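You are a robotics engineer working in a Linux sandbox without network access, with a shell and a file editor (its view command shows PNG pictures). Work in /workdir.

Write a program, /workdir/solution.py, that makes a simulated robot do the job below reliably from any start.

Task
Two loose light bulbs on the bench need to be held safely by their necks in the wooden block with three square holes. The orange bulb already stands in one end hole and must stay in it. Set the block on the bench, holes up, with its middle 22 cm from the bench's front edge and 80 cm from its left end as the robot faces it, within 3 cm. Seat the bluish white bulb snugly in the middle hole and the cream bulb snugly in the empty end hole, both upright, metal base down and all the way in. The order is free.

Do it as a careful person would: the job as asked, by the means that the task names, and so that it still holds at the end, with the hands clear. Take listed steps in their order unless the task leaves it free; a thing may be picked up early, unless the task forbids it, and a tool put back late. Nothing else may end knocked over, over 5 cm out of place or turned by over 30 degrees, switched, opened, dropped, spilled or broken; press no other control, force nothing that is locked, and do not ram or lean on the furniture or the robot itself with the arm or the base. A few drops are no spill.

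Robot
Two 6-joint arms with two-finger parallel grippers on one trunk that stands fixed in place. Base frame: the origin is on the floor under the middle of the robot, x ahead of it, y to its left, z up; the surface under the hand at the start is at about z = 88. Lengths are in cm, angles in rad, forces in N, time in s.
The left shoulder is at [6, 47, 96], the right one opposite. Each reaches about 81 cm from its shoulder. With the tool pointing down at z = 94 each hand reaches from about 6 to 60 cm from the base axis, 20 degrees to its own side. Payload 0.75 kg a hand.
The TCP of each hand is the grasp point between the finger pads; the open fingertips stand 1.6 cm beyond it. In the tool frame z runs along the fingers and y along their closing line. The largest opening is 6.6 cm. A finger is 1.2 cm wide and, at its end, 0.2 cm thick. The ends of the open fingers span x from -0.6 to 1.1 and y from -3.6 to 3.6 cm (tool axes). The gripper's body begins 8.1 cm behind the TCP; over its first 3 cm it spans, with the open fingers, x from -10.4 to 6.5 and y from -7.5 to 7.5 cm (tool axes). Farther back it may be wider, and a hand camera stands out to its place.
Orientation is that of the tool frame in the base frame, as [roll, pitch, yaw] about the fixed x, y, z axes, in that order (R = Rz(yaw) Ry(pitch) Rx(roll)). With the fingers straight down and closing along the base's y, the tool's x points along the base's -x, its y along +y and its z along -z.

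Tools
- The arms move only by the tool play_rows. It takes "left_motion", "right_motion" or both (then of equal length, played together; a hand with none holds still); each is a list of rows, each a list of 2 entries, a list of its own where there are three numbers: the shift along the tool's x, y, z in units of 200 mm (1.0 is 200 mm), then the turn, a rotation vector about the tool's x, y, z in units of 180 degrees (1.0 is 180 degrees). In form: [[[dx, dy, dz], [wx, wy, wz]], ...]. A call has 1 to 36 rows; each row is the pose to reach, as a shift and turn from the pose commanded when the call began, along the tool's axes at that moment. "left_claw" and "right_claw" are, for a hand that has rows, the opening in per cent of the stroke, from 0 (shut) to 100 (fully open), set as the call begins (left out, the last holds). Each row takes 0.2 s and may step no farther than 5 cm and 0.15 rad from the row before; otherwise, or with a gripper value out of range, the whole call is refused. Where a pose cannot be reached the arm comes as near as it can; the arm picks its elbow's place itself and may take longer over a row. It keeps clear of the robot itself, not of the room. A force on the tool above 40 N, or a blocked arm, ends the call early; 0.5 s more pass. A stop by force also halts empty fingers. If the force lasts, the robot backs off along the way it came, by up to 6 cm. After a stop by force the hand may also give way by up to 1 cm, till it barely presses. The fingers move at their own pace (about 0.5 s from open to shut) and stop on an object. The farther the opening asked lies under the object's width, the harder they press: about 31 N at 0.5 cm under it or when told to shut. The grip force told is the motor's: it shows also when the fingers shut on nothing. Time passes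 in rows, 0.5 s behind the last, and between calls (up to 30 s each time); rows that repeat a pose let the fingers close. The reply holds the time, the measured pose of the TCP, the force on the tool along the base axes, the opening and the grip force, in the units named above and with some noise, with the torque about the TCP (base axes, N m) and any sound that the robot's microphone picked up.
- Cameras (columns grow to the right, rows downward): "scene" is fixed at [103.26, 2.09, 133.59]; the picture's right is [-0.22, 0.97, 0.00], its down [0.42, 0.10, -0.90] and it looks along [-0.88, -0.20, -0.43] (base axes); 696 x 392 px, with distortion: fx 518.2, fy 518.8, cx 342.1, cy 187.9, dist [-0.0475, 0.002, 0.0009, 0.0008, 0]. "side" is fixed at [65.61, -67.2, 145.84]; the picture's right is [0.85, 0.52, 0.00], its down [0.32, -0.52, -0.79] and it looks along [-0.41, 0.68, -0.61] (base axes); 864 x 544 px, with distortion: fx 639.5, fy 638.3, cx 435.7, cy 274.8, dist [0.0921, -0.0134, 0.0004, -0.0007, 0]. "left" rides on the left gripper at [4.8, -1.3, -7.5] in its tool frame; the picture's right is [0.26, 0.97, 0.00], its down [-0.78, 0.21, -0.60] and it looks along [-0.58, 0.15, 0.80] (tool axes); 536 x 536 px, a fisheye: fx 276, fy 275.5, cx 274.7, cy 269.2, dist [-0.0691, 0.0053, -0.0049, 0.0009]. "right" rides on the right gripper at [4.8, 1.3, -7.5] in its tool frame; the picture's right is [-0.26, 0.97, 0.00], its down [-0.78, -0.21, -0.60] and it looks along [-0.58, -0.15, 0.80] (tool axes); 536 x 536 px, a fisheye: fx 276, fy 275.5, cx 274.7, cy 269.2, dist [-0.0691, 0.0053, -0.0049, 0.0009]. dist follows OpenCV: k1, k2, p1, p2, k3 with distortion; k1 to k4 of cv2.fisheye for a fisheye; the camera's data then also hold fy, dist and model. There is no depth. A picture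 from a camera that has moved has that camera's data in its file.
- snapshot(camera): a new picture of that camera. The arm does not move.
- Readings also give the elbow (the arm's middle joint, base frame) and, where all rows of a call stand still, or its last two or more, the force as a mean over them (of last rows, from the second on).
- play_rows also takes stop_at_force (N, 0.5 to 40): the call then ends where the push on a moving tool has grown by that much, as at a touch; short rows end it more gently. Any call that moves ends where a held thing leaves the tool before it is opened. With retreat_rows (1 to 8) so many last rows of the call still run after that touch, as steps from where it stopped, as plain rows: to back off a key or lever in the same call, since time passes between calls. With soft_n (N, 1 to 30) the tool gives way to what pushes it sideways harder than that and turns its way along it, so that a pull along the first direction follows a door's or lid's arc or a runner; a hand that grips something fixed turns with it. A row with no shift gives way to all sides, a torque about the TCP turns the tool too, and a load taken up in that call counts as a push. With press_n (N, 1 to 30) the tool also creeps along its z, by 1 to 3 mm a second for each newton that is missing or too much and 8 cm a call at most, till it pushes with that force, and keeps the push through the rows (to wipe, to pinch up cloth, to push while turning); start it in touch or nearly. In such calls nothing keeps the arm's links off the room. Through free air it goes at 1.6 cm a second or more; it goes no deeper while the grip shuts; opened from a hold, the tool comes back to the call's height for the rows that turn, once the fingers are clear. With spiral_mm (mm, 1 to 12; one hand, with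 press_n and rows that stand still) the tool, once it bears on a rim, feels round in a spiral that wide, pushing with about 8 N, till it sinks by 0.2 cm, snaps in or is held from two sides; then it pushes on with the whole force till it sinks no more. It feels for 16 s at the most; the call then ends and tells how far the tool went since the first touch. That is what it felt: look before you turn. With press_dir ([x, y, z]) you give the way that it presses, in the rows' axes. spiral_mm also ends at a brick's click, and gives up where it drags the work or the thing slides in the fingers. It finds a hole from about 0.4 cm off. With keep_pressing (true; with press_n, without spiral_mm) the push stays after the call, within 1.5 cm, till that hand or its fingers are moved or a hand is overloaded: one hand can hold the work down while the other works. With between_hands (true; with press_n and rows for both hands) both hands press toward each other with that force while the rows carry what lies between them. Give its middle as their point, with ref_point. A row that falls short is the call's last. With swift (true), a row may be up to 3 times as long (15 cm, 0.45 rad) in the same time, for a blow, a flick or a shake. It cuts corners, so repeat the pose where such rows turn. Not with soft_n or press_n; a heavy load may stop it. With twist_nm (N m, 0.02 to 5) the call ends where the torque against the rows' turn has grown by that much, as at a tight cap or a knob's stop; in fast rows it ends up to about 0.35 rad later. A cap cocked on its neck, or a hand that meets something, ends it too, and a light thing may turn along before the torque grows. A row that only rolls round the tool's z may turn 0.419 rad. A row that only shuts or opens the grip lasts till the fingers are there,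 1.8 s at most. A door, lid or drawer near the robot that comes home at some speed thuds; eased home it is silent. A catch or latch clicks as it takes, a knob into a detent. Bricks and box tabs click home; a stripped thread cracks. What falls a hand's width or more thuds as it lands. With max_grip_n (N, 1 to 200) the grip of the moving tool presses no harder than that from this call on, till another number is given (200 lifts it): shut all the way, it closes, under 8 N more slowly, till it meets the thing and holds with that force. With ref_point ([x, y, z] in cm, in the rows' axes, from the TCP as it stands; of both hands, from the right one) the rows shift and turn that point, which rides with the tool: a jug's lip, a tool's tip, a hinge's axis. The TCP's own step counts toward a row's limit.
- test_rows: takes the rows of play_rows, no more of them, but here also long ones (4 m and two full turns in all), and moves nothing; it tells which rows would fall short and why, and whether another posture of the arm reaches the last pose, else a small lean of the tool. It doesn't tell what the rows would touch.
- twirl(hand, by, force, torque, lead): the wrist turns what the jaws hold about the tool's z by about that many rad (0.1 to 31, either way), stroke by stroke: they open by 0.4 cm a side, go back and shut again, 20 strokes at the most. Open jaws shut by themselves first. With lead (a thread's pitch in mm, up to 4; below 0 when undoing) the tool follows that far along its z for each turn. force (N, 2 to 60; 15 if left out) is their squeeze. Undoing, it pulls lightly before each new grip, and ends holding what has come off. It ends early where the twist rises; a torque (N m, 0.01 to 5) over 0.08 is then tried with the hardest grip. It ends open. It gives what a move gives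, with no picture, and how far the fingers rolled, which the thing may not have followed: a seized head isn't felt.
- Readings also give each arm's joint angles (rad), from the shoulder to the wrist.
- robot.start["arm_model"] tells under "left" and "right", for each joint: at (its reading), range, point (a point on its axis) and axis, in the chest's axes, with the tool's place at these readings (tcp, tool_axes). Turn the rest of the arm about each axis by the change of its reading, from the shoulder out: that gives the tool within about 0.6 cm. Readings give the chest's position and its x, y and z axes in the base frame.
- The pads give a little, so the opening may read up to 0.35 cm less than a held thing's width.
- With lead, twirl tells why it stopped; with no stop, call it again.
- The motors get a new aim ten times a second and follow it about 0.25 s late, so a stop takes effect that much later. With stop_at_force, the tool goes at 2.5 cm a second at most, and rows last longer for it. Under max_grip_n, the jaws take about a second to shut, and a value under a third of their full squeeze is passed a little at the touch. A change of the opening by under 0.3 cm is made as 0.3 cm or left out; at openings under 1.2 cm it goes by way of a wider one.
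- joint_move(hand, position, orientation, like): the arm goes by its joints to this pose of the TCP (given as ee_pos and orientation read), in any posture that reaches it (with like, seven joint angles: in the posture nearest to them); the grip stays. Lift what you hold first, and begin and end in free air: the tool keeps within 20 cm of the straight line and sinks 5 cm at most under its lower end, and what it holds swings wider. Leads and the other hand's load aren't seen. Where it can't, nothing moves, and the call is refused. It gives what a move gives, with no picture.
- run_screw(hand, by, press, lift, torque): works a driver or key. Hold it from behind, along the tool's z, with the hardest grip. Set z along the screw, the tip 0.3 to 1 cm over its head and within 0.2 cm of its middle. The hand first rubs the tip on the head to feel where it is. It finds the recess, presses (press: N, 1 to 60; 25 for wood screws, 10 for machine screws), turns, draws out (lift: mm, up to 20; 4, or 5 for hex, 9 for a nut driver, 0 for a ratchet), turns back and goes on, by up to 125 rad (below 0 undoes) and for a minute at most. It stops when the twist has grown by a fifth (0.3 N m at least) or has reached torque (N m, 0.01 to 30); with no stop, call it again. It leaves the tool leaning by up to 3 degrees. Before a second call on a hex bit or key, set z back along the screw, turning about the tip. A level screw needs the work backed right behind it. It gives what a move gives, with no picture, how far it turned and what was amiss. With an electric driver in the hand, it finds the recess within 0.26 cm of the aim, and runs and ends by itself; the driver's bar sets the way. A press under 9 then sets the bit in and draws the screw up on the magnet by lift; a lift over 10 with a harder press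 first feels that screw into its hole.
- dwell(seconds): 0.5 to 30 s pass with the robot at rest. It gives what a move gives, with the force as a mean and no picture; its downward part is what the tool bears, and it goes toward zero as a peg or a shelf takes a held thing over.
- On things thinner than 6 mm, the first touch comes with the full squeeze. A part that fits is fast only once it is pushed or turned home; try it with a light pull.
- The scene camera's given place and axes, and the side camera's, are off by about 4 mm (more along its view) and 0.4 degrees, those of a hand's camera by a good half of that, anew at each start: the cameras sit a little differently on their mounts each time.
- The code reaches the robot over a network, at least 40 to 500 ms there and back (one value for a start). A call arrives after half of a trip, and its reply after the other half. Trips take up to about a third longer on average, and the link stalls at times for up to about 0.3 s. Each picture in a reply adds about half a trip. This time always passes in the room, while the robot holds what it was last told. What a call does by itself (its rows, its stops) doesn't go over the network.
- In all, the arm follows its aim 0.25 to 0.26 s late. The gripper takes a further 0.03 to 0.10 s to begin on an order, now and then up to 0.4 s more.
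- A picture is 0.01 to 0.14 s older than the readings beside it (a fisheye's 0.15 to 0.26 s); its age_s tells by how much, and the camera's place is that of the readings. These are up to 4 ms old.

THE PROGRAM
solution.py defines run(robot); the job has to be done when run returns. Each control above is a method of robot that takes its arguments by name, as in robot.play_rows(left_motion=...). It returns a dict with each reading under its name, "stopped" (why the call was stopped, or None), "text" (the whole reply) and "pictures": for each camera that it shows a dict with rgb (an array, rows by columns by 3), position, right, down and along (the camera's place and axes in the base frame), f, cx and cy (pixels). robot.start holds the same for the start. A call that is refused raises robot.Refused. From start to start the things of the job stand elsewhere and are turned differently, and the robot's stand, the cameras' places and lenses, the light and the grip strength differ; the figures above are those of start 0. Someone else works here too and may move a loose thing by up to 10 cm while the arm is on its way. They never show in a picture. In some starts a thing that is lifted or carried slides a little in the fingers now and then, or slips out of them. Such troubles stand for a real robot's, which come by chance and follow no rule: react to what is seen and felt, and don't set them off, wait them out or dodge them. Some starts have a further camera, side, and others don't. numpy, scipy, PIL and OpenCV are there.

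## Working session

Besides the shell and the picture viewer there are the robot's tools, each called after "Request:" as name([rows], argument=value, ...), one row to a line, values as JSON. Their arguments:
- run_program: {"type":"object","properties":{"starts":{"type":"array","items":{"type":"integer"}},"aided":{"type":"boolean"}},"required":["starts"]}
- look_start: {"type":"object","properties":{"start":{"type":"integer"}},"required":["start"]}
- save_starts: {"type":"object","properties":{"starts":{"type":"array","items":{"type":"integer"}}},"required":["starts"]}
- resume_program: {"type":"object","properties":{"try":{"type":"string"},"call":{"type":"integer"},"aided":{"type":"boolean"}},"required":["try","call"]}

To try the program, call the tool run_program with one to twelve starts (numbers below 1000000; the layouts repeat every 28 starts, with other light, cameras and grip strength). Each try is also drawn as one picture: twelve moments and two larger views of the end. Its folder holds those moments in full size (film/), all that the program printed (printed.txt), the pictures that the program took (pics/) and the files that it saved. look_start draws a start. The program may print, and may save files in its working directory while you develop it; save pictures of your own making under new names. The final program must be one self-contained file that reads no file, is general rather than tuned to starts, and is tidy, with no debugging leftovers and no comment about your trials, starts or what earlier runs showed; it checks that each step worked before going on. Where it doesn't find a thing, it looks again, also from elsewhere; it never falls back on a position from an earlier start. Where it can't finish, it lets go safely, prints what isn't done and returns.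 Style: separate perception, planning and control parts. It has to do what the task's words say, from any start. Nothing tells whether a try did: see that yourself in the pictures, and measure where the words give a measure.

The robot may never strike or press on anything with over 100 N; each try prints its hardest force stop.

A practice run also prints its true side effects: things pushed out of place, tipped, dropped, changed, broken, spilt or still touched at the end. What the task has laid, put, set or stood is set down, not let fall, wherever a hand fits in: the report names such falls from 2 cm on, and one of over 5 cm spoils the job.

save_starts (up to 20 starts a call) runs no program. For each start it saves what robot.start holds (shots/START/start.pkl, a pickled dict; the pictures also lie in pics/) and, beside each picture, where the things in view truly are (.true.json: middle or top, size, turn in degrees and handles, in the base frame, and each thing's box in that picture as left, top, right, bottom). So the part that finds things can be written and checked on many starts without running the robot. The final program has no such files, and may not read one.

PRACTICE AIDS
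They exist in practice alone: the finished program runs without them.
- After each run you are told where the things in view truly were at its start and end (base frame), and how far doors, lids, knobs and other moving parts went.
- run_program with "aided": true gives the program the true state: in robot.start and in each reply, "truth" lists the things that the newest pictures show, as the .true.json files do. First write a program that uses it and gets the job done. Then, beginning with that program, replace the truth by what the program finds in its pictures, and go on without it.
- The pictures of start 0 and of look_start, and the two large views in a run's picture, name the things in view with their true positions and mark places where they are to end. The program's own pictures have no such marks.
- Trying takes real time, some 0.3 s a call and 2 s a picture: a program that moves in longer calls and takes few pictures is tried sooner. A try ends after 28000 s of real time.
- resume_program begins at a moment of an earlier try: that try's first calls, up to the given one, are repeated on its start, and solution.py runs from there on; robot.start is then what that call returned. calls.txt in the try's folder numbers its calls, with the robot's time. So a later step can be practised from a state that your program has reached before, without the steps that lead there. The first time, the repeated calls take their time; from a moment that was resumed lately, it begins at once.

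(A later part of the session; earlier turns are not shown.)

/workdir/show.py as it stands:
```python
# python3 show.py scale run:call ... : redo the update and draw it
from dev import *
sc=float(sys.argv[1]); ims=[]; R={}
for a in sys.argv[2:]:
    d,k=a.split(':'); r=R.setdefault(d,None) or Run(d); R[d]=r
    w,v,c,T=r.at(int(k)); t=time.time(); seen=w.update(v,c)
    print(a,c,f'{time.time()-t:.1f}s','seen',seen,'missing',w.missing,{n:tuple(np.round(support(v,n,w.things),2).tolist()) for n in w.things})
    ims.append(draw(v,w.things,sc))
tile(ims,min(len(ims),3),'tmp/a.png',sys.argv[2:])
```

```bash
cd /workdir && sed -i 's/after=lambda self, steps, dt, \*a: dbg(f.PLAN/after=lambda self, steps, dt, *a, **k: dbg(f'"'"'PLAN/' parts/zz_debug.py && grep -v "moved" runs/018_start36/log.txt | cut -c1-230 | sed 's/ J\[.*flex\[[^]]*\]//' | sed -n '13,66p'; OMP_NUM_THREADS=1 python3 show.py 1 018_start36:76 018_start36:81 018_start36:82
```

```text
[ 18    40] GOAL [52.1 -5.0 88.0] 0.3
[ 18    40] PLAN 0.9s right bluish c2.5 take [41.7 -1.2 95.8] az54 tilt35 to [50.5 -15.1 96.3] | right cream c2.4 take [49.0 -33.4 95.8] az-6 tilt35 to [50.5 -23.1 96.3] | right block c2.4 take [50.5 -24.3 90.8] az90 tilt51 to [52
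[ 18    40] LIFT_BULB
[ 18    40] TAKE
[ 23    54]   look right 5.0s bl[50.6 -15.0 89.4]y90e[-0.0 -0.0 0.0]-0 or[50.6 -7.0 93.8]e[-0.0 -0.0 0.0] bl?[41.7 -1.4 93.3]e[-0.4 10.9 2.9]L78 
[ 24    54]   look right 5.3s bl[50.6 -15.0 89.4]y90e[-0.0 -0.0 0.0]-0 or[50.6 -7.0 93.8]e[-0.0 -0.0 0.0] bl?[41.7 -1.4 93.3]e[-0.4 10.9 2.9]L78 
[ 25    54]   look scene 3.3s bl[50.6 -15.0 89.4]y90e[-0.0 -0.0 0.0]+0 or[50.6 -7.0 93.8]e[-0.0 -0.0 0.0] bl?[41.7 -1.4 93.3]e[-0.4 10.9 2.9]L78 cr[48.8 -33.4 93.3]e[0.0 -0.1 0.0] 
[ 26    54]   look side 5.1s bl[50.6 -15.0 89.4]y90e[-0.0 -0.0 0.0]+0 or[50.6 -7.0 93.8]e[-0.0 -0.0 0.0] bl[41.9 -12.3 90.3]l77e[-0.2 0.0 -0.1]L78 cr[48.8 -33.4 93.3]e[0.0 -0.1 0.0] 
[ 26    54] TROUBLE not seen where expected: bluish
[ 26    54] RECOVER
[ 27    54]   look scene 0.8s bl[50.6 -15.0 89.4]y90e[-0.0 -0.0 0.0]+0 or[50.6 -7.0 93.8]e[-0.0 -0.0 0.0] bl[42.0 -12.2 90.2]l76e[-0.1 0.1 -0.2]L78 cr[48.8 -33.4 93.3]e[0.0 -0.1 0.0] 
[ 28    54]   look side 1.0s bl[50.6 -15.0 89.4]y90e[0.0 -0.0 0.0]+0 or[50.6 -7.0 93.8]e[-0.0 -0.0 0.0] bl[41.9 -12.3 90.3]l77e[-0.2 0.0 -0.1]L78 cr[48.8 -33.4 93.3]e[0.0 -0.1 0.0] 
[ 28    54] PLAN 3.6s right block c3.4 take [50.6 -16.2 90.8] az90 tilt35 to [52.2 -4.9 88.0] | right bluish c5.2 take [41.8 -9.5 90.7] az92 tilt15 to [52.2 -4.9 96.3] | right cream c2.5 take [49.1 -33.4 95.8] az-12 tilt45 to [52.
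[ 28    54] DRAG_BLOCK
[ 28    54] TAKE
[ 31    82]   look right 1.2s bl[50.7 -15.0 89.4]y90e[0.1 0.0 0.0]+0 or[50.6 -7.0 93.8]e[0.0 0.0 0.0] bl[42.1 -12.2 90.3]l78e[-0.0 0.1 -0.1]L78 
[ 34    86]   look right 1.2s bl[50.6 -15.0 89.4]y90e[0.0 0.0 0.0]+0 or[50.6 -7.0 93.8]e[0.0 0.0 0.0] bl[42.1 -12.2 90.3]l78e[-0.0 0.1 -0.1]L78 
[ 36    90]   look right 0.7s bl[50.6 -15.0 89.4]y90e[0.0 0.0 0.0]+0 or[50.6 -7.0 93.8]e[0.0 0.0 0.0] 
[ 41    97]    jaws right 5.98 F[-7 -3 4]
[ 44   100]   look right 0.9s bl[51.5 -10.4 89.4]y90e[0.1 0.1 0.0]-0 or[51.5 -2.4 93.8]e[0.1 0.1 0.0] 
[ 46   103]   look right 0.9s bl[52.1 -4.9 89.4]y91e[0.0 0.0 0.0]+1 or[52.0 3.1 93.8]e[0.0 0.0 0.0] 
[ 46   103] LET_GO
[ 47   106]    jaws right 6.6 F[-20 -13 -0]
[ 49   109]   look right 1.1s bl[52.1 -4.9 89.4]y91e[0.0 -0.0 0.0]+1 or[52.1 3.1 93.8]e[0.1 -0.0 0.0] bl[42.1 -12.2 90.3]l78e[0.0 0.1 -0.1]L78 
[ 50   109]   look scene 3.8s bl[52.1 -4.9 89.4]y90e[0.0 0.0 0.0]+0 bl[42.0 -12.2 90.3]l76e[-0.1 0.1 -0.1]L78 cr[48.9 -33.3 93.3]e[0.1 -0.0 0.0] 
[ 50   109] PLAN 0.4s right bluish c5.1 take [41.9 -9.4 90.7] az92 tilt15 to [52.1 -4.9 96.3] | right cream c2.5 take [49.1 -33.4 95.8] az-12 tilt45 to [52.2 -12.9 96.3]
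[ 50   109] LIFT_BULB
[ 50   109] TAKE
[ 53   118]   look right 1.1s bl[52.1 -4.9 89.4]y90e[0.0 0.0 0.0]+0 or[52.1 3.1 93.8]e[0.1 0.0 0.0] bl[42.1 -12.2 90.3]l77e[-0.0 0.1 -0.1]L78 
[ 56   122]   look right 1.1s bl[52.1 -4.9 89.4]y90e[0.0 0.0 0.0]+0 or[52.1 3.1 93.8]e[0.1 0.0 0.0] bl[42.1 -12.2 90.3]l77e[-0.0 0.1 -0.1]L78 
[ 60   127]   look right 1.0s bl[52.1 -4.9 89.4]y90e[0.0 0.0 0.0]+0 or[52.1 3.1 93.8]e[0.1 0.0 0.0] bl[42.1 -12.2 90.3]l78e[-0.0 0.1 -0.1]L78 
[ 65   136]    jaws right 5.26 F[1 1 7]
[ 66   136]   look right 0.7s bl[52.1 -4.9 89.4]y91e[0.0 0.0 0.0]+1 or[52.1 3.1 93.8]e[0.1 0.0 0.0] bl[41.9 -12.3 90.6]l81e[-0.1 0.0 0.2]L78  inhand[0.16 -0.03 -0.45] ax[-1.00 0.01
[ 69   139]   look right 0.7s bl[52.1 -4.9 89.4]y91e[0.0 0.0 0.0]+1 or[52.0 3.1 93.8]e[0.0 0.0 0.0] bl[41.9 -12.3 92.2]l82e[-0.1 0.0 0.3]L78  inhand[0.20 -0.02 -0.42] ax[-0.99 0.00
[ 69   139] PLAN 0.3s right bluish c4.8 take None to [52.1 -4.9 96.3] | right cream c2.5 take [49.2 -33.4 95.8] az-12 tilt45 to [52.2 -12.9 96.3]
[ 69   139] PUT_BULB
[ 71   143]   look right 0.4s bl[52.2 -4.9 89.4]y91e[0.1 0.0 0.0]+1 bl[42.8 -7.5 93.7]l56e[-0.1 -0.0 0.2]L54  inhand[0.21 0.02 -0.46] ax[-1.00 0.02 0.08]
[ 74   147]   look right 0.5s bl[52.2 -4.9 89.4]y91e[0.1 0.0 0.0]+1 or[52.1 3.1 93.8]e[0.1 0.0 0.0] bl[47.1 -4.7 95.3]l25e[0.1 0.1 0.1]L24  inhand[0.19 0.07 -0.41] ax[-1.00 0.03 0.07
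[ 76   150]   look right 1.5s bl[52.2 -4.9 97.6]l2e[0.0 0.1 0.2]L3  inhand[0.20 0.07 -0.47] ax[-1.00 0.03 0.09]
[ 80   154]   look right 0.1s bl[52.1 -4.9 96.8]l1e[0.0 0.0 0.1]L1  inhand[0.19 0.06 -0.44] ax[-0.99 0.02 0.10]
[ 81   154]   look right 0.1s bl[52.2 -4.8 96.9]l1e[0.1 0.1 0.2]L1  inhand[0.16 0.07 -0.42] ax[-0.99 0.02 0.10]
[ 82   154]   look scene 0.8s bl[52.2 -4.9 89.4]y90e[0.1 0.0 0.0]+0 or[52.1 3.1 93.8]e[0.1 0.0 0.0] cr[48.9 -33.3 93.3]e[0.1 -0.0 0.0]  inhand[0.16 0.07 -0.42] ax[-0.99 0.02 0.10]
[ 82   154] TROUBLE not seen where expected: block
[ 82   154] RECOVER
[ 84   157]   look scene 0.6s bl[52.1 -4.9 89.4]y90e[0.0 0.0 0.0]+0 or[52.1 3.1 93.8]e[0.1 0.0 0.0] cr[48.9 -33.3 93.3]e[0.1 -0.0 0.0]  inhand[0.16 0.07 -0.42] ax[-0.99 0.02 0.10]
[ 85   157]   look side 0.8s bl[52.1 -4.9 89.4]y90e[0.0 0.0 0.0]+0 or[52.1 3.1 93.8]e[0.1 0.0 0.0] cr[48.9 -33.3 93.3]e[0.1 -0.0 0.0]  inhand[0.16 0.07 -0.42] ax[-0.99 0.02 0.10]
[ 85   157] PLAN 0.2s right bluish c4.6 take None to [52.1 -4.9 96.3] | right cream c2.5 take [49.2 -33.4 95.8] az-12 tilt45 to [52.2 -12.9 96.3]
[ 85   157] PUT_BULB
[ 88   161]   look right 1.8s bl[52.1 -5.0 97.5]e[0.1 0.1 0.2]L2  inhand[0.20 0.04 -0.43] ax[-0.99 0.02 0.10]
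[ 90   164]   look right 0.1s bl[52.1 -4.9 97.1]e[0.0 0.0 0.2]L2  inhand[0.18 0.04 -0.49] ax[-0.99 0.02 0.10]
[ 91   164]   look right 0.1s bl[52.1 -4.9 97.1]e[0.0 0.0 0.2]L2  inhand[0.17 0.05 -0.48] ax[-0.99 0.02 0.11]
[ 92   164]   look scene 0.8s bl[52.1 -4.9 89.4]y90e[0.0 0.0 0.0]+0 or[52.1 3.1 93.8]e[0.1 0.0 0.0] cr[48.9 -33.3 93.3]e[0.1 -0.0 0.0]  inhand[0.17 0.05 -0.48] ax[-0.99 0.02 0.11]
[ 92   164] TROUBLE not seen where expected: block
[ 92   164] RECOVER
018_start36:76 right 2.0s seen {'bluish'} missing set() {'block': (0.0, 0.0), 'orange': (0.33, 12.0), 'bluish': (0.83, 58.0), 'cream': (0.0, 0.0)}
018_start36:81 right 0.1s seen {'bluish'} missing set() {'block': (0.0, 0.0), 'orange': (0.15, 13.0), 'bluish': (0.91, 57.0), 'cream': (0.0, 0.0)}
018_start36:82 scene 0.5s seen {'cream', 'block', 'orange'} missing set() {'block': (0.94, 232.0), 'orange': (0.64, 39.0), 'bluish': (0.62, 90.0), 'cream': (0.95, 92.0)}
```

```bash
cd /workdir; ls; wc -l parts/*.py; cat build.sh
```

```text
build.sh
calib0.py
common.py
ctl.py
ctl2.py
ctl3.py
ctl4.py
dbg1.py
dev.py
explib.py
fake.py
gap.py
geo1.py
geo2.py
geo3.py
hand_err.py
hand_err2.py
mkreplay.py
mont.py
parts
parts_v1
parts_v2
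parts_v3
pics
reg.py
replay.py
runs
shots
show.py
solution.py
start0
summ.py
survey.py
t1.py
t10.py
t11.py
t12.py
t13.py
t14.py
t15.py
t16.py
t17.py
t18.py
t19.py
t2.py
t20.py
t21.py
t22.py
t23.py
t3.py
t4.py
t5.py
t6.py
t7.py
t8.py
t9.py
tile.py
tmp
   322 parts/a_geometry.py
   393 parts/b_vision.py
   172 parts/c_detect.py
   306 parts/d_world.py
   375 parts/e_plan.py
    97 parts/f_control.py
   364 parts/g_job.py
    93 parts/zz_debug.py
  2122 total
#!/bin/sh
cd /workdir
if [ "$1" = final ]; then cat parts/[a-z]_*.py > solution.py; else cat parts/[a-z]_*.py parts/zz_debug.py > solution.py; fi
python3 -c "import ast;ast.parse(open('/workdir/solution.py').read())" && wc -l solution.py
```

```bash
cd /workdir; cat parts/e_plan.py
```

```text
# ======================================================================================
# Planning: what an arm reaches and what a hand touches
# ======================================================================================

EASY_REACH, WORKING_REACH, FULL_REACH = 49.0, 58.5, 59.8
WRIST_PITCH_RANGE, FOREARM_ROLL_LIMIT, WRIST_ROLL_LIMIT = (0.22, 2.16), 2.4, 2.98
HAND_BODY = np.array([  # rail, camera, bracket and wrist: low and high corner, one side of y
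    [[-3.2, 0, -10.5], [3.2, 7.7, -7.5]], [[3.0, 0, -9.5], [6.5, 2.6, -6.8]],
    [[-10.8, 0, -15.0], [-3.0, 2.8, -7.5]], [[-3.5, 0, -23.0], [3.5, 4.0, -10.5]]])


def limit_cost(*margins):
    """0 while all margins are over 1, rising steeply under that, and infinite from 0 down."""
    margin = np.min(margins, axis=0)
    return np.where(margin > 0, 4 * np.clip(1 - margin, 0, 1) ** 2, np.inf)


def strain(arm, tools, reach=WORKING_REACH):
    """0 for an easy pose, more for a stretched or twisted arm, infinite beyond its limits."""
    wrists = arm.wrists(tools)
    forearm_roll, pitch, wrist_roll = np.abs(np.moveaxis(arm.postures(tools)[..., 3:], -1, 0))
    return ((np.maximum(norm(wrists) - EASY_REACH, 0) / 7) ** 2 + 2 * np.maximum(0.6 - pitch, 0)
            + 0.1 * forearm_roll ** 2 + 0.03 * wrist_roll ** 2
            + limit_cost((reach - norm(wrists)) / 3, (norm(wrists[..., :2]) - 12) / 3,
                         (pitch - WRIST_PITCH_RANGE[0]) / 0.2, (WRIST_PITCH_RANGE[1] - pitch) / 0.15,
                         (FOREARM_ROLL_LIMIT - forearm_roll) / 0.4, (WRIST_ROLL_LIMIT - wrist_roll) / 0.2))


def can_follow(arm, tools):
    """Whether the arm can go along these close poses without a joint flipping over."""
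    reach = max(FULL_REACH, norm(arm.wrists(tools[0])) + 0.3)
    smooth = np.all(np.abs(np.diff(arm.postures(tools)[:, 3:], axis=0)) < 0.7)
    return smooth and np.all(np.isfinite(strain(arm, tools, reach))[3:])


@cache
def hand_boxes(opening):
    cuts = [1.9, 0.6, -0.8, -2.2, -3.6, -5.2, -7.5]
    slices = []
    for front, rear in zip(cuts, cuts[1:]):
        depth = min(1.6 - (front + rear) / 2, 7.0)
        slices.append([[-0.6 - 0.2 * depth, opening / 2, rear], [0.9 + 0.3 * depth, opening / 2 + 0.35 + 0.33 * depth, front]])
    return np.concatenate([slices, HAND_BODY])


def hand_height(tools, opening=FULL_OPENING):
    """How far the hand's lowest point is over the bench."""
    up = tools.R[..., 2, :].copy()
    up[..., 1] = -np.abs(up[..., 1])
    return tools.p[..., 2] - BENCH_Z + (hand_boxes(opening) * up[..., None, None, :]).min(-2).sum(-1).min(-1)


def hand_gap(tools, balls, opening=FULL_OPENING):
    """The least distance between the hand and the balls."""
    centres = tools.local(balls[:, :3])[..., None, :]
    centres[..., 1] = np.abs(centres[..., 1])
    low, high = hand_boxes(opening).swapaxes(0, 1)
    outside = np.maximum(np.maximum(low - centres, centres - high), 0)
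    return (np.sqrt(np.einsum("...i,...i", outside, outside).min(-1)) - balls[:, 3]).min(-1, initial=np.inf)


def ball_gap(moving, balls):
    """The least distance between each set of moving balls and the other balls."""
    distances = norm(moving[..., None, :3] - balls[:, :3]) - moving[..., 3:] - balls[:, 3]
    return distances.min((-1, -2), initial=np.inf)


def bulb_height(bulbs):
    """How far a bulb's lowest point is over the bench."""
    balls = bulb_balls(bulbs)
    return (balls[..., 2] - balls[..., 3]).min(-1) - BENCH_Z


def tightness(gap):
    return 0.6 * np.maximum(2 - gap, 0) ** 2 + limit_cost((gap + 0.1) / 0.5)


def awkwardness(arm, sweeps, balls):
    """The cost of each row of tool poses: how strained the arm is and how near the hand comes to things."""
    cost = strain(arm, sweeps).max(-1) + limit_cost(hand_height(sweeps).min(-1) / 0.5)
    possible = np.isfinite(cost)
    cost[possible] += tightness(hand_gap(sweeps[possible], balls).min(-1))
    return cost


# ======================================================================================
# Planning: routes
# ======================================================================================

CLEAR_HEIGHT = PLATE + PROFILE[-1, 0] + 2.5
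CARRY_HEIGHT, SAFE_FALL = 1.5, 5.0
SIGHT_IN_TOOL = unit([-0.25, 0, 1])


def route_gap(tools, things, in_hand):
    """How near the hand, and the bulb in it, come to the things and the bench at each pose."""
    balls = balls_of(things)
    gap = np.minimum(hand_gap(tools, balls), hand_height(tools) + 1.5)
    if in_hand is None:
        return gap
    bulbs = tools @ in_hand
    return np.min([gap, ball_gap(bulb_balls(bulbs), balls) + 0.7, bulb_height(bulbs) + 1.5], 0)


def route_choices(arm, start, end, in_hand):
    """Ways between two poses, the lowest first: an empty hand goes over everything, a bulb needn't."""
    def at_least(tools, height):
        lowest = hand_height(tools)
        if in_hand is not None:
            lowest = np.minimum(lowest, bulb_height(tools @ in_hand))
        return tools.shifted(np.maximum(height - lowest, 0)[..., None] * UP)

    if in_hand is None and norm(end.p - start.p) < 8:
        yield [start, end]
    low = [] if in_hand is None else [CARRY_HEIGHT, BLOCK_HEIGHT + CARRY_HEIGHT]
    for height in low + [CLEAR_HEIGHT + extra for extra in (0, 4, 8, 13)]:
        a, b = at_least(start, height), at_least(end, height)
        middles = [along_path([a, b], 6, 0.3), arm.tools(np.linspace(arm.postures(a), arm.postures(b), 9))]
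        for distance, azimuth in itertools.product((5, 9, 14) if height in low else (), np.arange(0, 360, 30) * DEG):
            aside = distance * level(azimuth)
            for corners in ([Pose([*b.p[:2], a.p[2]] + aside, b.R), b.shifted(aside)], [(a + (b - a) / 2).shifted(aside)]):
                middles.append([a, *corners, b])
        for middle in middles:
            yield [start, *at_least(along_path(middle, 20, 0.3), height), end]


def plan_route(arm, start, end, things, in_hand=None):
    """The cost and the waypoints of the way that best combines being short, low and clear of the things."""
    ample = min(2.5, route_gap(stacked([start, end]), things, in_hand).min())
    least = min(ample - 0.3, 0.3)
    best_cost, best = np.inf, None
    for waypoints in route_choices(arm, start, end, in_hand):
        tools = along_path(waypoints, 1.5, 0.12)
        cost = 0.02 * (norm(np.diff(tools.p, axis=0)).sum() - norm(end.p - start.p))
        if in_hand is not None:
            heights = bulb_height(tools @ in_hand)
            cost += 0.04 * np.mean(heights) + 0.4 * max(heights.max() - SAFE_FALL, 0)
        if cost < best_cost and can_follow(arm, tools):
            gap = route_gap(tools, things, in_hand).min()
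            cost += np.inf if gap < least else max(ample - gap, 0) ** 2 / max(gap, 0.3)
            if cost < best_cost:
                best_cost, best = cost, waypoints
        if best_cost < 0.35:
            break
    return best_cost, best


def in_legs(waypoints, length=13.0):
    """A path cut into legs, between which there is time for a look."""
    poses = along_path(waypoints, 1.0, 0.1)
    return [list(poses[leg]) for leg in np.array_split(np.arange(1, len(poses)), int(len(poses) / length) + 1)]


def hovering(tool):
    """The pose raised till the hand is over all things."""
    return tool.shifted(np.maximum(CLEAR_HEIGHT - hand_height(tool), 0)[..., None] * UP)


def parking_pose(arm):
    heading = -np.sign(arm.shoulder[1]) * 10 * DEG
    return Pose(arm.shoulder + 28 * level(heading) + 16 * UP, pointing(heading, 15 * DEG))


def look_pose(arm, point, distance, tilt):
    """A pose over all things from which the hand's camera sees a point just beyond the fingertips,
    from this distance or more; None if there is none."""
    tilts = tilt + np.array([0, 10, -10, 20, 30]) * DEG
    tools = Pose(point, pointing(azimuth_of(point - arm.shoulder), tilts)) @ Pose(-CAMERA_IN_TOOL)
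    sight = tools.R @ SIGHT_IN_TOOL
    distances = np.maximum(distance, (hand_height(tools) - CLEAR_HEIGHT) / sight[:, 2])
    tools = tools.shifted(-distances[:, None] * sight)
    cost = strain(arm, tools) + np.abs(tilts - tilt)
    return tools[np.argmin(cost)] if np.isfinite(cost.min()) else None


# ======================================================================================
# Planning: the steps of the job
# ======================================================================================

GOAL_FROM_FRONT, GOAL_FROM_LEFT, GOAL_TOLERANCE = 22.0, 80.0, 1.1
GLOBE_IN_TOOL = np.array([0.2, 0.0, -0.2])
BULB_TILTS = np.array([45, 35, 55, 62]) * DEG
LYING_TILTS = np.array([-43, -33, -23, -14, 0, 15, 30, 45]) * DEG
BLOCK_TILTS = np.array([35, 44, 51]) * DEG
HEADINGS = Pose(np.zeros(3), turn(np.outer(np.arange(0, 360, 6) * DEG, UP)))
BACK_OFF = 7.0
SEAT_COST, STAND_COST, LAY_COST, DRAG_COST = 2.0, 3.2, 4.5, 2.0
MOST_STATES = 150


@dataclass
class Step:
    """Take a thing with the tool at one pose and bring it by way of a path to the last pose in it."""
    cost: float
    hand: str = None
    name: str = None
    take: Pose = None
    path: list = None


def goal_of(front, corner):
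    """The block's place, with x pointing away from the bench's front edge."""
    leftward = unit(corner.p - front.p)
    inward = np.cross(leftward, UP)
    return on_bench(*(corner.p + GOAL_FROM_FRONT * inward - GOAL_FROM_LEFT * leftward)[:2], azimuth_of(inward))


def undone(things, goal):
    """The names of the things that are not yet where they belong."""
    return ([name for name in HOLE_OF if not is_seated(things, name)]
            + ["block"] * int(norm(things["block"].p - goal.p) > GOAL_TOLERANCE))


def hold_costs(arm, tools, others):
    """The cost of taking or leaving a bulb with the tool at each of these poses."""
    backed = tools.backed(BACK_OFF)
    sweeps = stacked([tools, tools.backed(BACK_OFF / 2), backed, backed.shifted(4 * UP), tools.shifted(3.5 * UP)])
    sweeps = Pose(sweeps.p.swapaxes(0, 1), sweeps.R.swapaxes(0, 1))
    return awkwardness(arm, sweeps, balls_of(others)) + 4 * np.abs(tools.R[:, 2, 1])


def bulb_holds(bulb):
    """Sets of tool poses that grip the globe; all poses of a set give the same grip."""
    if bulb.lean < 45 * DEG:
        orientations = [(bulb @ HEADINGS).R @ pointing(0, tilt) for tilt in BULB_TILTS]
    else:
        rolls = turn(np.outer(np.array([0, 12, -12, 24, -24]) * DEG, bulb.z))
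        orientations = [rolls @ pointing(azimuth_of(bulb.z) + twist * DEG, tilt)
                        for twist in (0, 20, -20, 180, 160, -160) for tilt in LYING_TILTS]
    return [Pose(bulb.p, R) @ Pose(-GLOBE_IN_TOOL) for R in orientations]


def block_holds():
    """The tool's poses in the block's frame that grip a collar from outside."""
    return stacked([Pose([x, 0, BLOCK_HEIGHT] - 1.2 * level(azimuth), pointing(azimuth, tilt))
                    for x in HOLE_OF.values() for azimuth in np.arange(4) * np.pi / 2 for tilt in BLOCK_TILTS])


class Planner:
    """Searches for the cheapest series of steps that seats the bulbs and brings the block to the goal.
    Where reach or room is short, it takes the block or a bulb to some other place first. A step is
    worked out in drafts of rising cost, and only as long as it may still be the best."""

    def __init__(self, arms, goal, steps_taken):
        self.arms, self.goal = arms, goal
        self.detour_cost = 0.4 * max(steps_taken - 4, 0)
        self.block_holds = block_holds()

    def plan(self, start, grip=None, only_put_aside=False):
        """The steps, beginning with any grip that a hand has. Where none do the whole job, those that
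        do the most of it; None if none are of any use."""
        order, queue, visited = itertools.count(), [], set()
        lying = [name for name in HOLE_OF if start[name].lean > 45 * DEG]

        def remaining_cost(things):
            return 2.5 * len(undone(things, self.goal)) + 4 * sum(things[name] is start[name] for name in lying)

        def consider(steps, things, drafts, remaining):
            estimate = sum(step.cost for step in steps) + remaining
            if np.isfinite(estimate):
                heapq.heappush(queue, (estimate, next(order), steps, things, drafts, remaining))

        def expand(steps, choices):
            for after, alternatives in choices:
                remaining = remaining_cost(after)
                for drafts in alternatives:
                    consider([*steps, next(drafts)], after, drafts, remaining)

        expand([], self._choices(start, grip, may_seat=not only_put_aside))
        least_remaining, best = np.inf if grip else remaining_cost(start), None
        while queue and len(visited) < MOST_STATES:
            _, _, steps, things, drafts, remaining = heapq.heappop(queue)
            key = np.round([[*pose.p, *10 * pose.z, 10 * pose.R[0, 0] * (name == "block")]
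                            for name, pose in things.items()]).astype(int).tobytes()
            if key in visited:
                continue
            if draft := next(drafts, None):
                consider([*steps[:-1], draft], things, drafts, remaining)
                continue
            if only_put_aside or not undone(things, self.goal):
                return steps
            if remaining < least_remaining:
                least_remaining, best = remaining, steps
            visited.add(key)
            expand(steps, self._choices(things))
        return best

    def _choices(self, things, grip=None, may_seat=True):
        """For each next move: the things after it, and the drafts of each way to make it."""
        for name in [grip.name] if grip else [name for name in HOLE_OF if not is_seated(things, name)]:
            others = without(things, name)
            grips = [(0, grip, None)] if grip else list(self._grips(things[name], name, others))
            places = [(SEAT_COST, seated_bulb(things["block"], name))] * may_seat
            for cost, place in places + list(self._spare_places(things[name], others)):
                cost += 0.005 * norm(place.p - things[name].p)
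                after = {**things, name: place}
                yield after, [self._carry(cost + take_cost, way, take, things[name], after)
                              for take_cost, way, take in grips if shows_base(way.in_hand) or not is_seated(after, name)]
        for block in () if grip else self._block_places(things["block"]):
            yield with_block_at(things, block), [self._drag(things, block)]

    def _grips(self, bulb, name, others):
        """The ways to take a bulb, each as its cost, the grip and the tool's pose."""
        for (hand, arm), tools in itertools.product(self.arms.items(), bulb_holds(bulb)):
            costs = hold_costs(arm, tools, others)
            take = tools[np.argmin(costs)]
            in_hand = take.inverse() @ bulb
            if np.isfinite(costs.min()):
                yield costs.min() + 0.6 * norm(in_hand.z - pointing(0, BULB_TILTS[0])[2]), Grip(hand, name, in_hand), take

    def _spare_places(self, bulb, others):
        """Free places to stand a bulb, and to lay one that doesn't stand so that it is easy to take."""
        spots = [standing_bulb(self.goal.p[0] + x, y) for x, y in itertools.product((-12, -6, 0), range(-36, 37, 8))]
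        balls = balls_of(others)
        yield from ((STAND_COST + self.detour_cost, spot) for spot in spots if ball_gap(bulb_balls(spot), balls) > 3)
        for arm in self.arms.values() if bulb.lean > 45 * DEG else ():
            lying = [lying_bulb(*spot.p[:2], azimuth_of(spot.p - arm.shoulder) + side * 70 * DEG)
                     for spot in sorted(spots, key=lambda spot: abs(norm(spot.p - arm.shoulder) - 38)) for side in (1, -1)]
            free = (place for place in lying if ball_gap(bulb_balls(place), balls) > 5)
            yield from ((LAY_COST + self.detour_cost, place) for place in itertools.islice(free, 6))

    def _carry(self, cost, grip, take, bulb, after):
        yield Step(cost)
        arm, others = self.arms[grip.hand], without(after, grip.name)
        tools = after[grip.name] @ HEADINGS @ grip.in_hand.inverse()
        costs = hold_costs(arm, tools, others)
        leave = tools[np.argmin(costs)]
        yield Step(cost + costs.min())
        lift = (BLOCK_HEIGHT - PLATE) * is_seated(after, grip.name) + CARRY_HEIGHT
        route_cost, _ = plan_route(arm, bulb @ grip.in_hand.inverse(), leave.shifted(lift * UP), others, grip.in_hand)
        yield Step(cost + costs.min() + route_cost, grip.hand, grip.name, take, [leave @ grip.in_hand])

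    def _block_places(self, block):
        lengthwise = self.goal.yaw + np.pi / 2 * np.sign(wrapped(block.yaw - self.goal.yaw))
        places = [(*self.goal.p[:2], lengthwise + twist * DEG) for twist in (0, -15, 15)]
        places += [(self.goal.p[0] + x, y, lengthwise + twist * DEG)
                   for x, y, twist in itertools.product((-10, -4), range(-15, 20, 8), (0, -20))]
        return [on_bench(*place) for place in places if norm(place[:2] - block.p[:2]) > GOAL_TOLERANCE]

    def _block_paths(self, start, end):
        """Paths that first draw the block out from the other things at the back of the bench."""
        clear_x = self.goal.p[0] + 2
        for x in sorted({min(start.p[0], clear_x), end.p[0], self.goal.p[0] - 8}, reverse=True):
            drawn = start.shifted([x - start.p[0], 0, 0])
            yield [start, drawn, end]
            if abs(x - end.p[0]) > 2:
                yield [start, drawn, end.shifted([x - end.p[0], 0, 0]), end]

    def _drag(self, things, end):
        start = things["block"]
        base_cost = DRAG_COST + 1.5 * abs(np.cos(end.yaw - self.goal.yaw)) + self.detour_cost * (norm(end.p - self.goal.p) > 1)
        yield Step(base_cost + 0.015 * norm(end.p - start.p))
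        riders = {name: start.inverse() @ pose for name, pose in things.items() if name == "block" or is_seated(things, name)}
        own, loose = balls_of(riders), balls_of(without(things, *riders))
        paths = []
        for path in self._block_paths(start, end):
            blocks = along_path(path, 2.0, 0.12)
            travel = np.r_[0, np.cumsum(norm(np.diff(blocks.p, axis=0)))]
            gaps = np.minimum(ball_gap(placed_balls(blocks, own), loose), 10)
            gaps += max(2.2 - gaps[0], 0) * np.maximum(1 - travel / 6, 0)
            paths.append((base_cost + tightness(gaps.min() - 0.8) + 0.015 * travel[-1], path[1:], blocks))
        yield Step(min(cost for cost, _, _ in paths))
        steps = [Step(np.inf)]
        for hand, arm in self.arms.items():
            for hold in self.block_holds[np.isfinite(strain(arm, start @ self.block_holds) + strain(arm, end @ self.block_holds))]:
                entry = stacked([hold.backed(BACK_OFF * share) for share in (0, 0.5, 1)])
                gripped = (own[:, 2] < BLOCK_HEIGHT) & (np.abs(own[:, 0] - hold.p[0]) < 4)
                hold_cost = 0.5 * tightness(hand_gap(entry, own[~gripped]).min())
                for cost, path, blocks in paths:
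                    if cost + hold_cost < min(step.cost for step in steps):
                        sweep = joined([start @ entry, blocks @ hold, end @ entry])[None]
                        steps.append(Step(cost + hold_cost + awkwardness(arm, sweep, loose)[0], hand, "block", start @ hold, path))
        yield min(steps, key=lambda step: step.cost)
```

```bash
cd /workdir; cat parts/g_job.py
```

```text
# ======================================================================================
# The job
# ======================================================================================

MOST_ROUNDS, MOST_REPEATS = 45, 5
SEARCH_SPOTS = [("left", 42, 12), ("right", 42, -22), ("left", 42, -8), ("right", 46, -4),
                ("left", 36, 30), ("right", 36, -40), ("left", 55, 10), ("right", 56, -25)]


class Job:
    """Looks, plans, takes the plan's first step, and so on till nothing is left to do."""

    def __init__(self, robot):
        self.machine = Machine(robot)
        self.arms = self.machine.arms
        self.world = World(self.arms, self.machine.fixed_cameras)
        self.parked = set()
        self.planned_for = {}
        self.bench_measured = False
        self.steps_taken = 0

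    @property
    def goal(self):
        return goal_of(**self.world.edges)

    # ---- moving and looking ----

    def tool(self, hand):
        return self.world.true_tool(hand, self.machine.tool(hand))

    def grip_of(self, hand):
        return self.world.grip if self.world.grip and self.world.grip.hand == hand else None

    def by_nearness(self, point):
        return sorted(HANDS, key=lambda hand: (hand in self.parked, norm(self.arms[hand].shoulder - point)))

    def move(self, hand, waypoints, speed, corrections=1):
        self.parked.discard(hand)
        try:
            self.machine.follow(hand, [self.world.told_tool(hand, pose) for pose in waypoints], speed, corrections)
        finally:
            if self.grip_of(hand):
                self.world.carry(self.machine.tool(hand))

    def route(self, hand, end):
        grip = self.grip_of(hand)
        things = without(self.world.things, grip and grip.name)
        _, waypoints = plan_route(self.arms[hand], self.tool(hand), end, things, grip and grip.in_hand)
        if waypoints is None:
            raise Trouble("there is no free way for the arm")
        return waypoints[1:]

    def travel(self, hand, end):
        """Take the empty hand anywhere, with the other one out of its way."""
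        self.park(*set(HANDS) - {hand})
        self.move(hand, self.route(hand, end), FAST)

    def park(self, *hands):
        for hand in hands:
            if hand not in self.parked:
                self.move(hand, self.route(hand, parking_pose(self.arms[hand])), FAST, corrections=0)
                self.parked.add(hand)

    def look(self, camera):
        return self.world.update(self.machine.view(camera), camera)

    def look_from_afar(self):
        for camera in self.machine.fixed_cameras:
            if self.world.missing:
                self.look(camera)

    def go_to_look(self, hand, point, distance, tilt=25 * DEG):
        """Bring the hand's camera over a point; False if that is out of its reach."""
        pose = look_pose(self.arms[hand], np.asarray(point, float), distance, tilt)
        if pose is not None:
            self.travel(hand, pose)
        return pose is not None

    def watch(self, hand, *needed, slack=1.5):
        """Look with the hand, and make sure that the things are still where the plan has them."""
        seen = self.look(hand)
        if not seen >= set(needed):
            seen |= self.look(hand)
        held = self.world.grip and self.world.grip.name
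        self.world.missing |= set(needed) - seen - {held}
        self.look_from_afar()
        unseen = self.world.missing | set(needed) - seen
        if unseen:
            raise Trouble(f"not seen where expected: {', '.join(sorted(unseen))}")
        for name, pose in without(self.planned_for, held).items():
            now = self.world.things[name]
            if differs(now, pose, slack, 20 * DEG) or name == "block" and abs(wrapped(now.yaw - pose.yaw)) > 8 * DEG:
                raise Trouble(f"elsewhere than planned for: {name}")

    def close_in(self, hand, aim, needed, way, tolerance):
        """Move and look by turns, till the tool is in line with the pose that aim gives for the things
        as seen. Along the way that the tool goes next, it may be a little off."""
        for _ in range(4):
            self.move(hand, [aim()], SLOW, corrections=2)
            self.watch(hand, *needed)
            miss = aim() - self.tool(hand)
            off = max(norm(np.cross(miss[:3], way)), abs(miss[:3] @ way) / 3)
            if off < tolerance and norm(miss[3:]) < 3 * DEG:
                return
        if off > 2.5 * tolerance:
            raise Trouble("the hand doesn't get to its aim")

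    # ---- finding the things and the goal ----

    def find_missing(self):
        """Look with the fixed cameras, then with the hands from place to place, till all is found."""
        self.look_from_afar()
        if self.world.missing and self.world.grip:
            self.put_aside()
        if self.world.missing:
            self.park(*HANDS)
            self.look_from_afar()
        last_seen = [(self.by_nearness(pose.p)[0], *pose.p[:2])
                     for name, pose in self.world.things.items() if name in self.world.missing]
        for hand, x, y in last_seen + SEARCH_SPOTS:
            if self.world.missing and self.go_to_look(hand, [x, y, BENCH_Z + 4], 30):
                self.look(hand)
        if self.world.missing:
            raise Trouble(f"not found: {', '.join(sorted(self.world.missing))}")

    def sight_edge(self, name, near, distance):
        if not self.go_to_look("left", near, distance, 10 * DEG):
            return None, None
        view = self.machine.view("left")
        self.world.aim(view, "left")
        view.balance_on(near + level_grid((2, 24), (-35, -2), 0.7, 0))
        return view, find_bench_edge(view, name, near)

    def measure_edge(self, name, places):
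        """Find an edge of the bench from high up at one of the places, and again from closer by."""
        for x, y in places:
            view, far = self.sight_edge(name, np.array([x, y, BENCH_Z]), 38)
            if far is None:
                continue
            self.world.add_edge(name, far)
            self.world.update(view, "left", [name])
            for distance in (20, 28):
                view, near = self.sight_edge(name, self.world.edges[name].p, distance)
                if near is not None and norm(near.p - far.p) < 4 and name in self.world.update(view, "left", [name]):
                    return
        raise Trouble(f"the bench's {name} is not found")

    def measure_bench(self):
        """Check the left hand against the things that it can see, and measure the bench with it."""
        bulbs = [self.world.things[name].p for name in HOLE_OF]
        if self.go_to_look("left", min(bulbs, key=lambda p: norm(p - self.arms["left"].shoulder)), 22, 30 * DEG):
            self.look("left")
        self.measure_edge("front", [(30, 5), (30, 20), (36, 10)])
        self.measure_edge("corner", [(self.world.edges["front"].p[0], y) for y in (85, 70, 100)])
        self.bench_measured = True

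    # ---- the steps ----

    def take(self, step):
        """Grip the step's thing, steering by the hand's camera."""
        hand, name = step.hand, step.name
        planned = self.world.things[name]

        def aim(distance):
            now = self.world.things[name]
            tool = now @ planned.inverse() @ step.take if name == "block" else step.take.shifted(now.p - planned.p)
            return tool.backed(distance)

        self.travel(hand, hovering(aim(BACK_OFF)))
        self.watch(hand, name, slack=1.0)
        self.move(hand, [aim(BACK_OFF)], CARRY)
        self.watch(hand, name)
        self.close_in(hand, partial(aim, 3.8), [name], step.take.z, 0.22)
        self.move(hand, [aim(1.8)], SLOW)
        self.move(hand, [aim(0)], SLOW)
        self.machine.set_jaws(hand, 0, BLOCK_GRIP_N if name == "block" else BULB_GRIP_N)
        in_hand = self.tool(hand).inverse() @ self.world.things[name]
        self.world.grip = Grip(hand, name, in_hand if name == "block" else in_hand.shifted([0, -in_hand.p[1], 0]))
        if not self.holding():
            raise Trouble(f"the grip missed: {name}")

    def holding(self):
        least, most = GRIP_WIDTHS[self.world.grip.name]
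        return least < self.machine.opening(self.world.grip.hand) < most

    def let_go(self):
        """Open the hand, draw it back, and see that the thing has stayed."""
        hand, name = self.world.grip.hand, self.world.grip.name
        self.steps_taken += 1
        self.world.release()
        self.world.missing.add(name)
        self.machine.set_jaws(hand, 100, BLOCK_GRIP_N)
        self.move(hand, [self.tool(hand).backed(BACK_OFF)], SLOW, corrections=0)
        self.look(hand)

    def lift_bulb(self, step):
        self.take(step)
        self.watch(step.hand, step.name)
        self.move(step.hand, [self.tool(step.hand).shifted(CARRY_HEIGHT * UP)], SLOW)
        self.watch(step.hand, step.name)

    def put_bulb(self, step):
        """Carry the held bulb over its place, line it up, lower it till it stands, and let go."""
        hand, name, place = step.hand, step.name, step.path[-1]
        seat = is_seated({**self.world.things, name: place}, name)
        needed, depth = ([name, "block"], BLOCK_HEIGHT - PLATE) if seat else ([name], 0)
        planned_hold = self.world.grip.in_hand

        def target():
            return Pose(seated_bulb(self.world.things["block"], name).p, place.R) if seat else place

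        def aim(height):
            if differs(self.world.grip.in_hand, planned_hold, 1.0, 8 * DEG):
                raise Trouble("the bulb has slid in the fingers")
            return target().shifted(height * UP) @ self.world.grip.in_hand.inverse()

        def foot_offset():
            return foot_of(self.world.things[name]) - foot_of(target())

        for leg in in_legs([self.tool(hand), *self.route(hand, aim(depth + CARRY_HEIGHT))]):
            self.move(hand, leg, CARRY)
            self.watch(hand, name)
            aim(0)
        self.close_in(hand, partial(aim, depth + 0.9), needed, UP, 0.15 if seat else 0.4)
        if seat:
            for height in (depth + 0.2, depth - 0.8):
                self.move(hand, [aim(height)], SLOW)
            self.watch(hand, *needed)
            if foot_offset()[2] > depth - 0.3 or norm(foot_offset()[:2]) > 0.7:
                raise Trouble("the bulb's base didn't enter the hole")
        self.move(hand, [aim(0.5)], SLOW)
        for _ in range(3):
            self.move(hand, [aim(-0.15 if seat else -0.35)], SLOW, corrections=0)
            self.watch(hand, *needed)
            way_left = bulb_height(self.world.things[name]) - bulb_height(target())
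            if way_left < 0.15:
                break
        if way_left > 0.6 or differs(self.world.things[name], target(), 1.5, 7 * DEG):
            raise Trouble("the bulb doesn't come to rest as it should")
        self.let_go()

    def put_aside(self):
        """Stand the held bulb on a free place of the bench."""
        steps = Planner(self.arms, self.goal, 0).plan(self.world.things, self.world.grip, only_put_aside=True)
        if not steps:
            raise Trouble("there is no place for the bulb")
        missing, self.world.missing, self.planned_for = self.world.missing, set(), {}
        try:
            self.put_bulb(steps[0])
        finally:
            self.world.missing |= missing

    def drag_block(self, step):
        """Slide the block along the bench by one of its collars."""
        self.take(step)
        hand, hold = step.hand, self.world.grip.in_hand.inverse()
        self.planned_for = {name: pose for name, pose in self.world.things.items()
                            if name != "block" and not is_seated(self.world.things, name)}
        for leg in in_legs([self.world.things["block"], *step.path]):
            self.move(hand, [block @ hold for block in leg], 1.5 * SLOW)
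            self.watch(hand)
            if not self.holding():
                raise Trouble("the block slipped out")
        miss = step.path[-1].p - self.world.things["block"].p
        if 0.3 < norm(miss) < 3:
            self.move(hand, [self.tool(hand).shifted(miss)], SLOW)
        self.let_go()

    def recover(self):
        """After trouble: draw a bulb that is still held out of the block, or an empty hand back, and look."""
        grip = self.world.grip
        if grip and (grip.name == "block" or not self.holding()):
            self.let_go()
        elif grip:
            foot = self.world.things["block"].local(foot_of(self.world.things[grip.name]))
            if abs(foot[0]) < BLOCK_LENGTH / 2 and abs(foot[1]) < BLOCK_WIDTH / 2 and foot[2] < BLOCK_HEIGHT + 0.8:
                self.move(grip.hand, [self.tool(grip.hand).shifted((BLOCK_HEIGHT + 1.3 - foot[2]) * UP)], SLOW)
        else:
            for hand in HANDS:
                if hand_gap(self.tool(hand), balls_of(self.world.things)) < 1.0:
                    self.move(hand, [self.tool(hand).backed(BACK_OFF / 2)], SLOW, corrections=0)
        for camera in self.machine.fixed_cameras:
            self.look(camera)

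    # ---- the whole ----

    def check_result(self):
        """Look the block over from close by, clear the hands, and look once more."""
        block = self.world.things["block"].p
        unseen = set(THINGS)
        for hand in self.by_nearness(block):
            if unseen and self.go_to_look(hand, block + 4 * UP, 28, 30 * DEG):
                unseen -= self.look(hand)
        self.park(*HANDS)
        for camera in self.machine.fixed_cameras:
            unseen -= self.look(camera)
        self.world.missing |= unseen
        return not self.world.missing and not undone(self.world.things, self.goal)

    def next_round(self):
        """Do the next thing that is due; True once all is done."""
        self.find_missing()
        if not self.bench_measured:
            self.measure_bench()
            return False
        grip = self.world.grip
        if not grip and not undone(self.world.things, self.goal):
            return self.check_result()
        self.planned_for = dict(self.world.things)
        steps = Planner(self.arms, self.goal, self.steps_taken).plan(self.world.things, grip)
        if not steps:
            self.world.missing |= set(undone(self.world.things, self.goal)) - {grip and grip.name}
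            raise Trouble("there is no way to reach the things")
        if grip:
            self.put_bulb(steps[0])
        elif steps[0].name == "block":
            self.drag_block(steps[0])
        else:
            self.lift_bulb(steps[0])
        if not self.world.grip:
            self.look(self.machine.fixed_cameras[0])
        return False

    def give_up(self):
        """Set down what is held, clear the hands, and tell what isn't done."""
        with suppress(Trouble):
            if self.world.grip:
                self.put_aside()
        with suppress(Trouble):
            if self.world.grip:
                hand, height = self.world.grip.hand, bulb_height(self.world.things[self.world.grip.name])
                self.move(hand, [self.tool(hand).shifted(-min(height, hand_height(self.tool(hand))) * UP)], SLOW)
        with suppress(Trouble):
            if self.world.grip:
                self.let_go()
        with suppress(Trouble):
            self.park(*HANDS)
        known = self.bench_measured and not self.world.missing
        left = undone(self.world.things, self.goal) if known else THINGS
        print(f"Not done, or not seen to be done: {', '.join(left) or 'the last check'}.")

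    def run(self):
        for camera in self.machine.fixed_cameras:
            self.world.update(self.machine.view(camera, self.machine.robot.start), camera)
        troubles = Counter()
        for _ in range(MOST_ROUNDS):
            try:
                if self.next_round():
                    print("Done: the bulbs are seated and the block is at its place.")
                    return
            except Trouble as trouble:
                print(f"Planning anew: {trouble}.")
                troubles[str(trouble)] += 1
                with suppress(Trouble):
                    self.recover()
                if max(troubles.values()) > MOST_REPEATS:
                    break
        self.give_up()


def run(robot):
    Job(robot).run()
```

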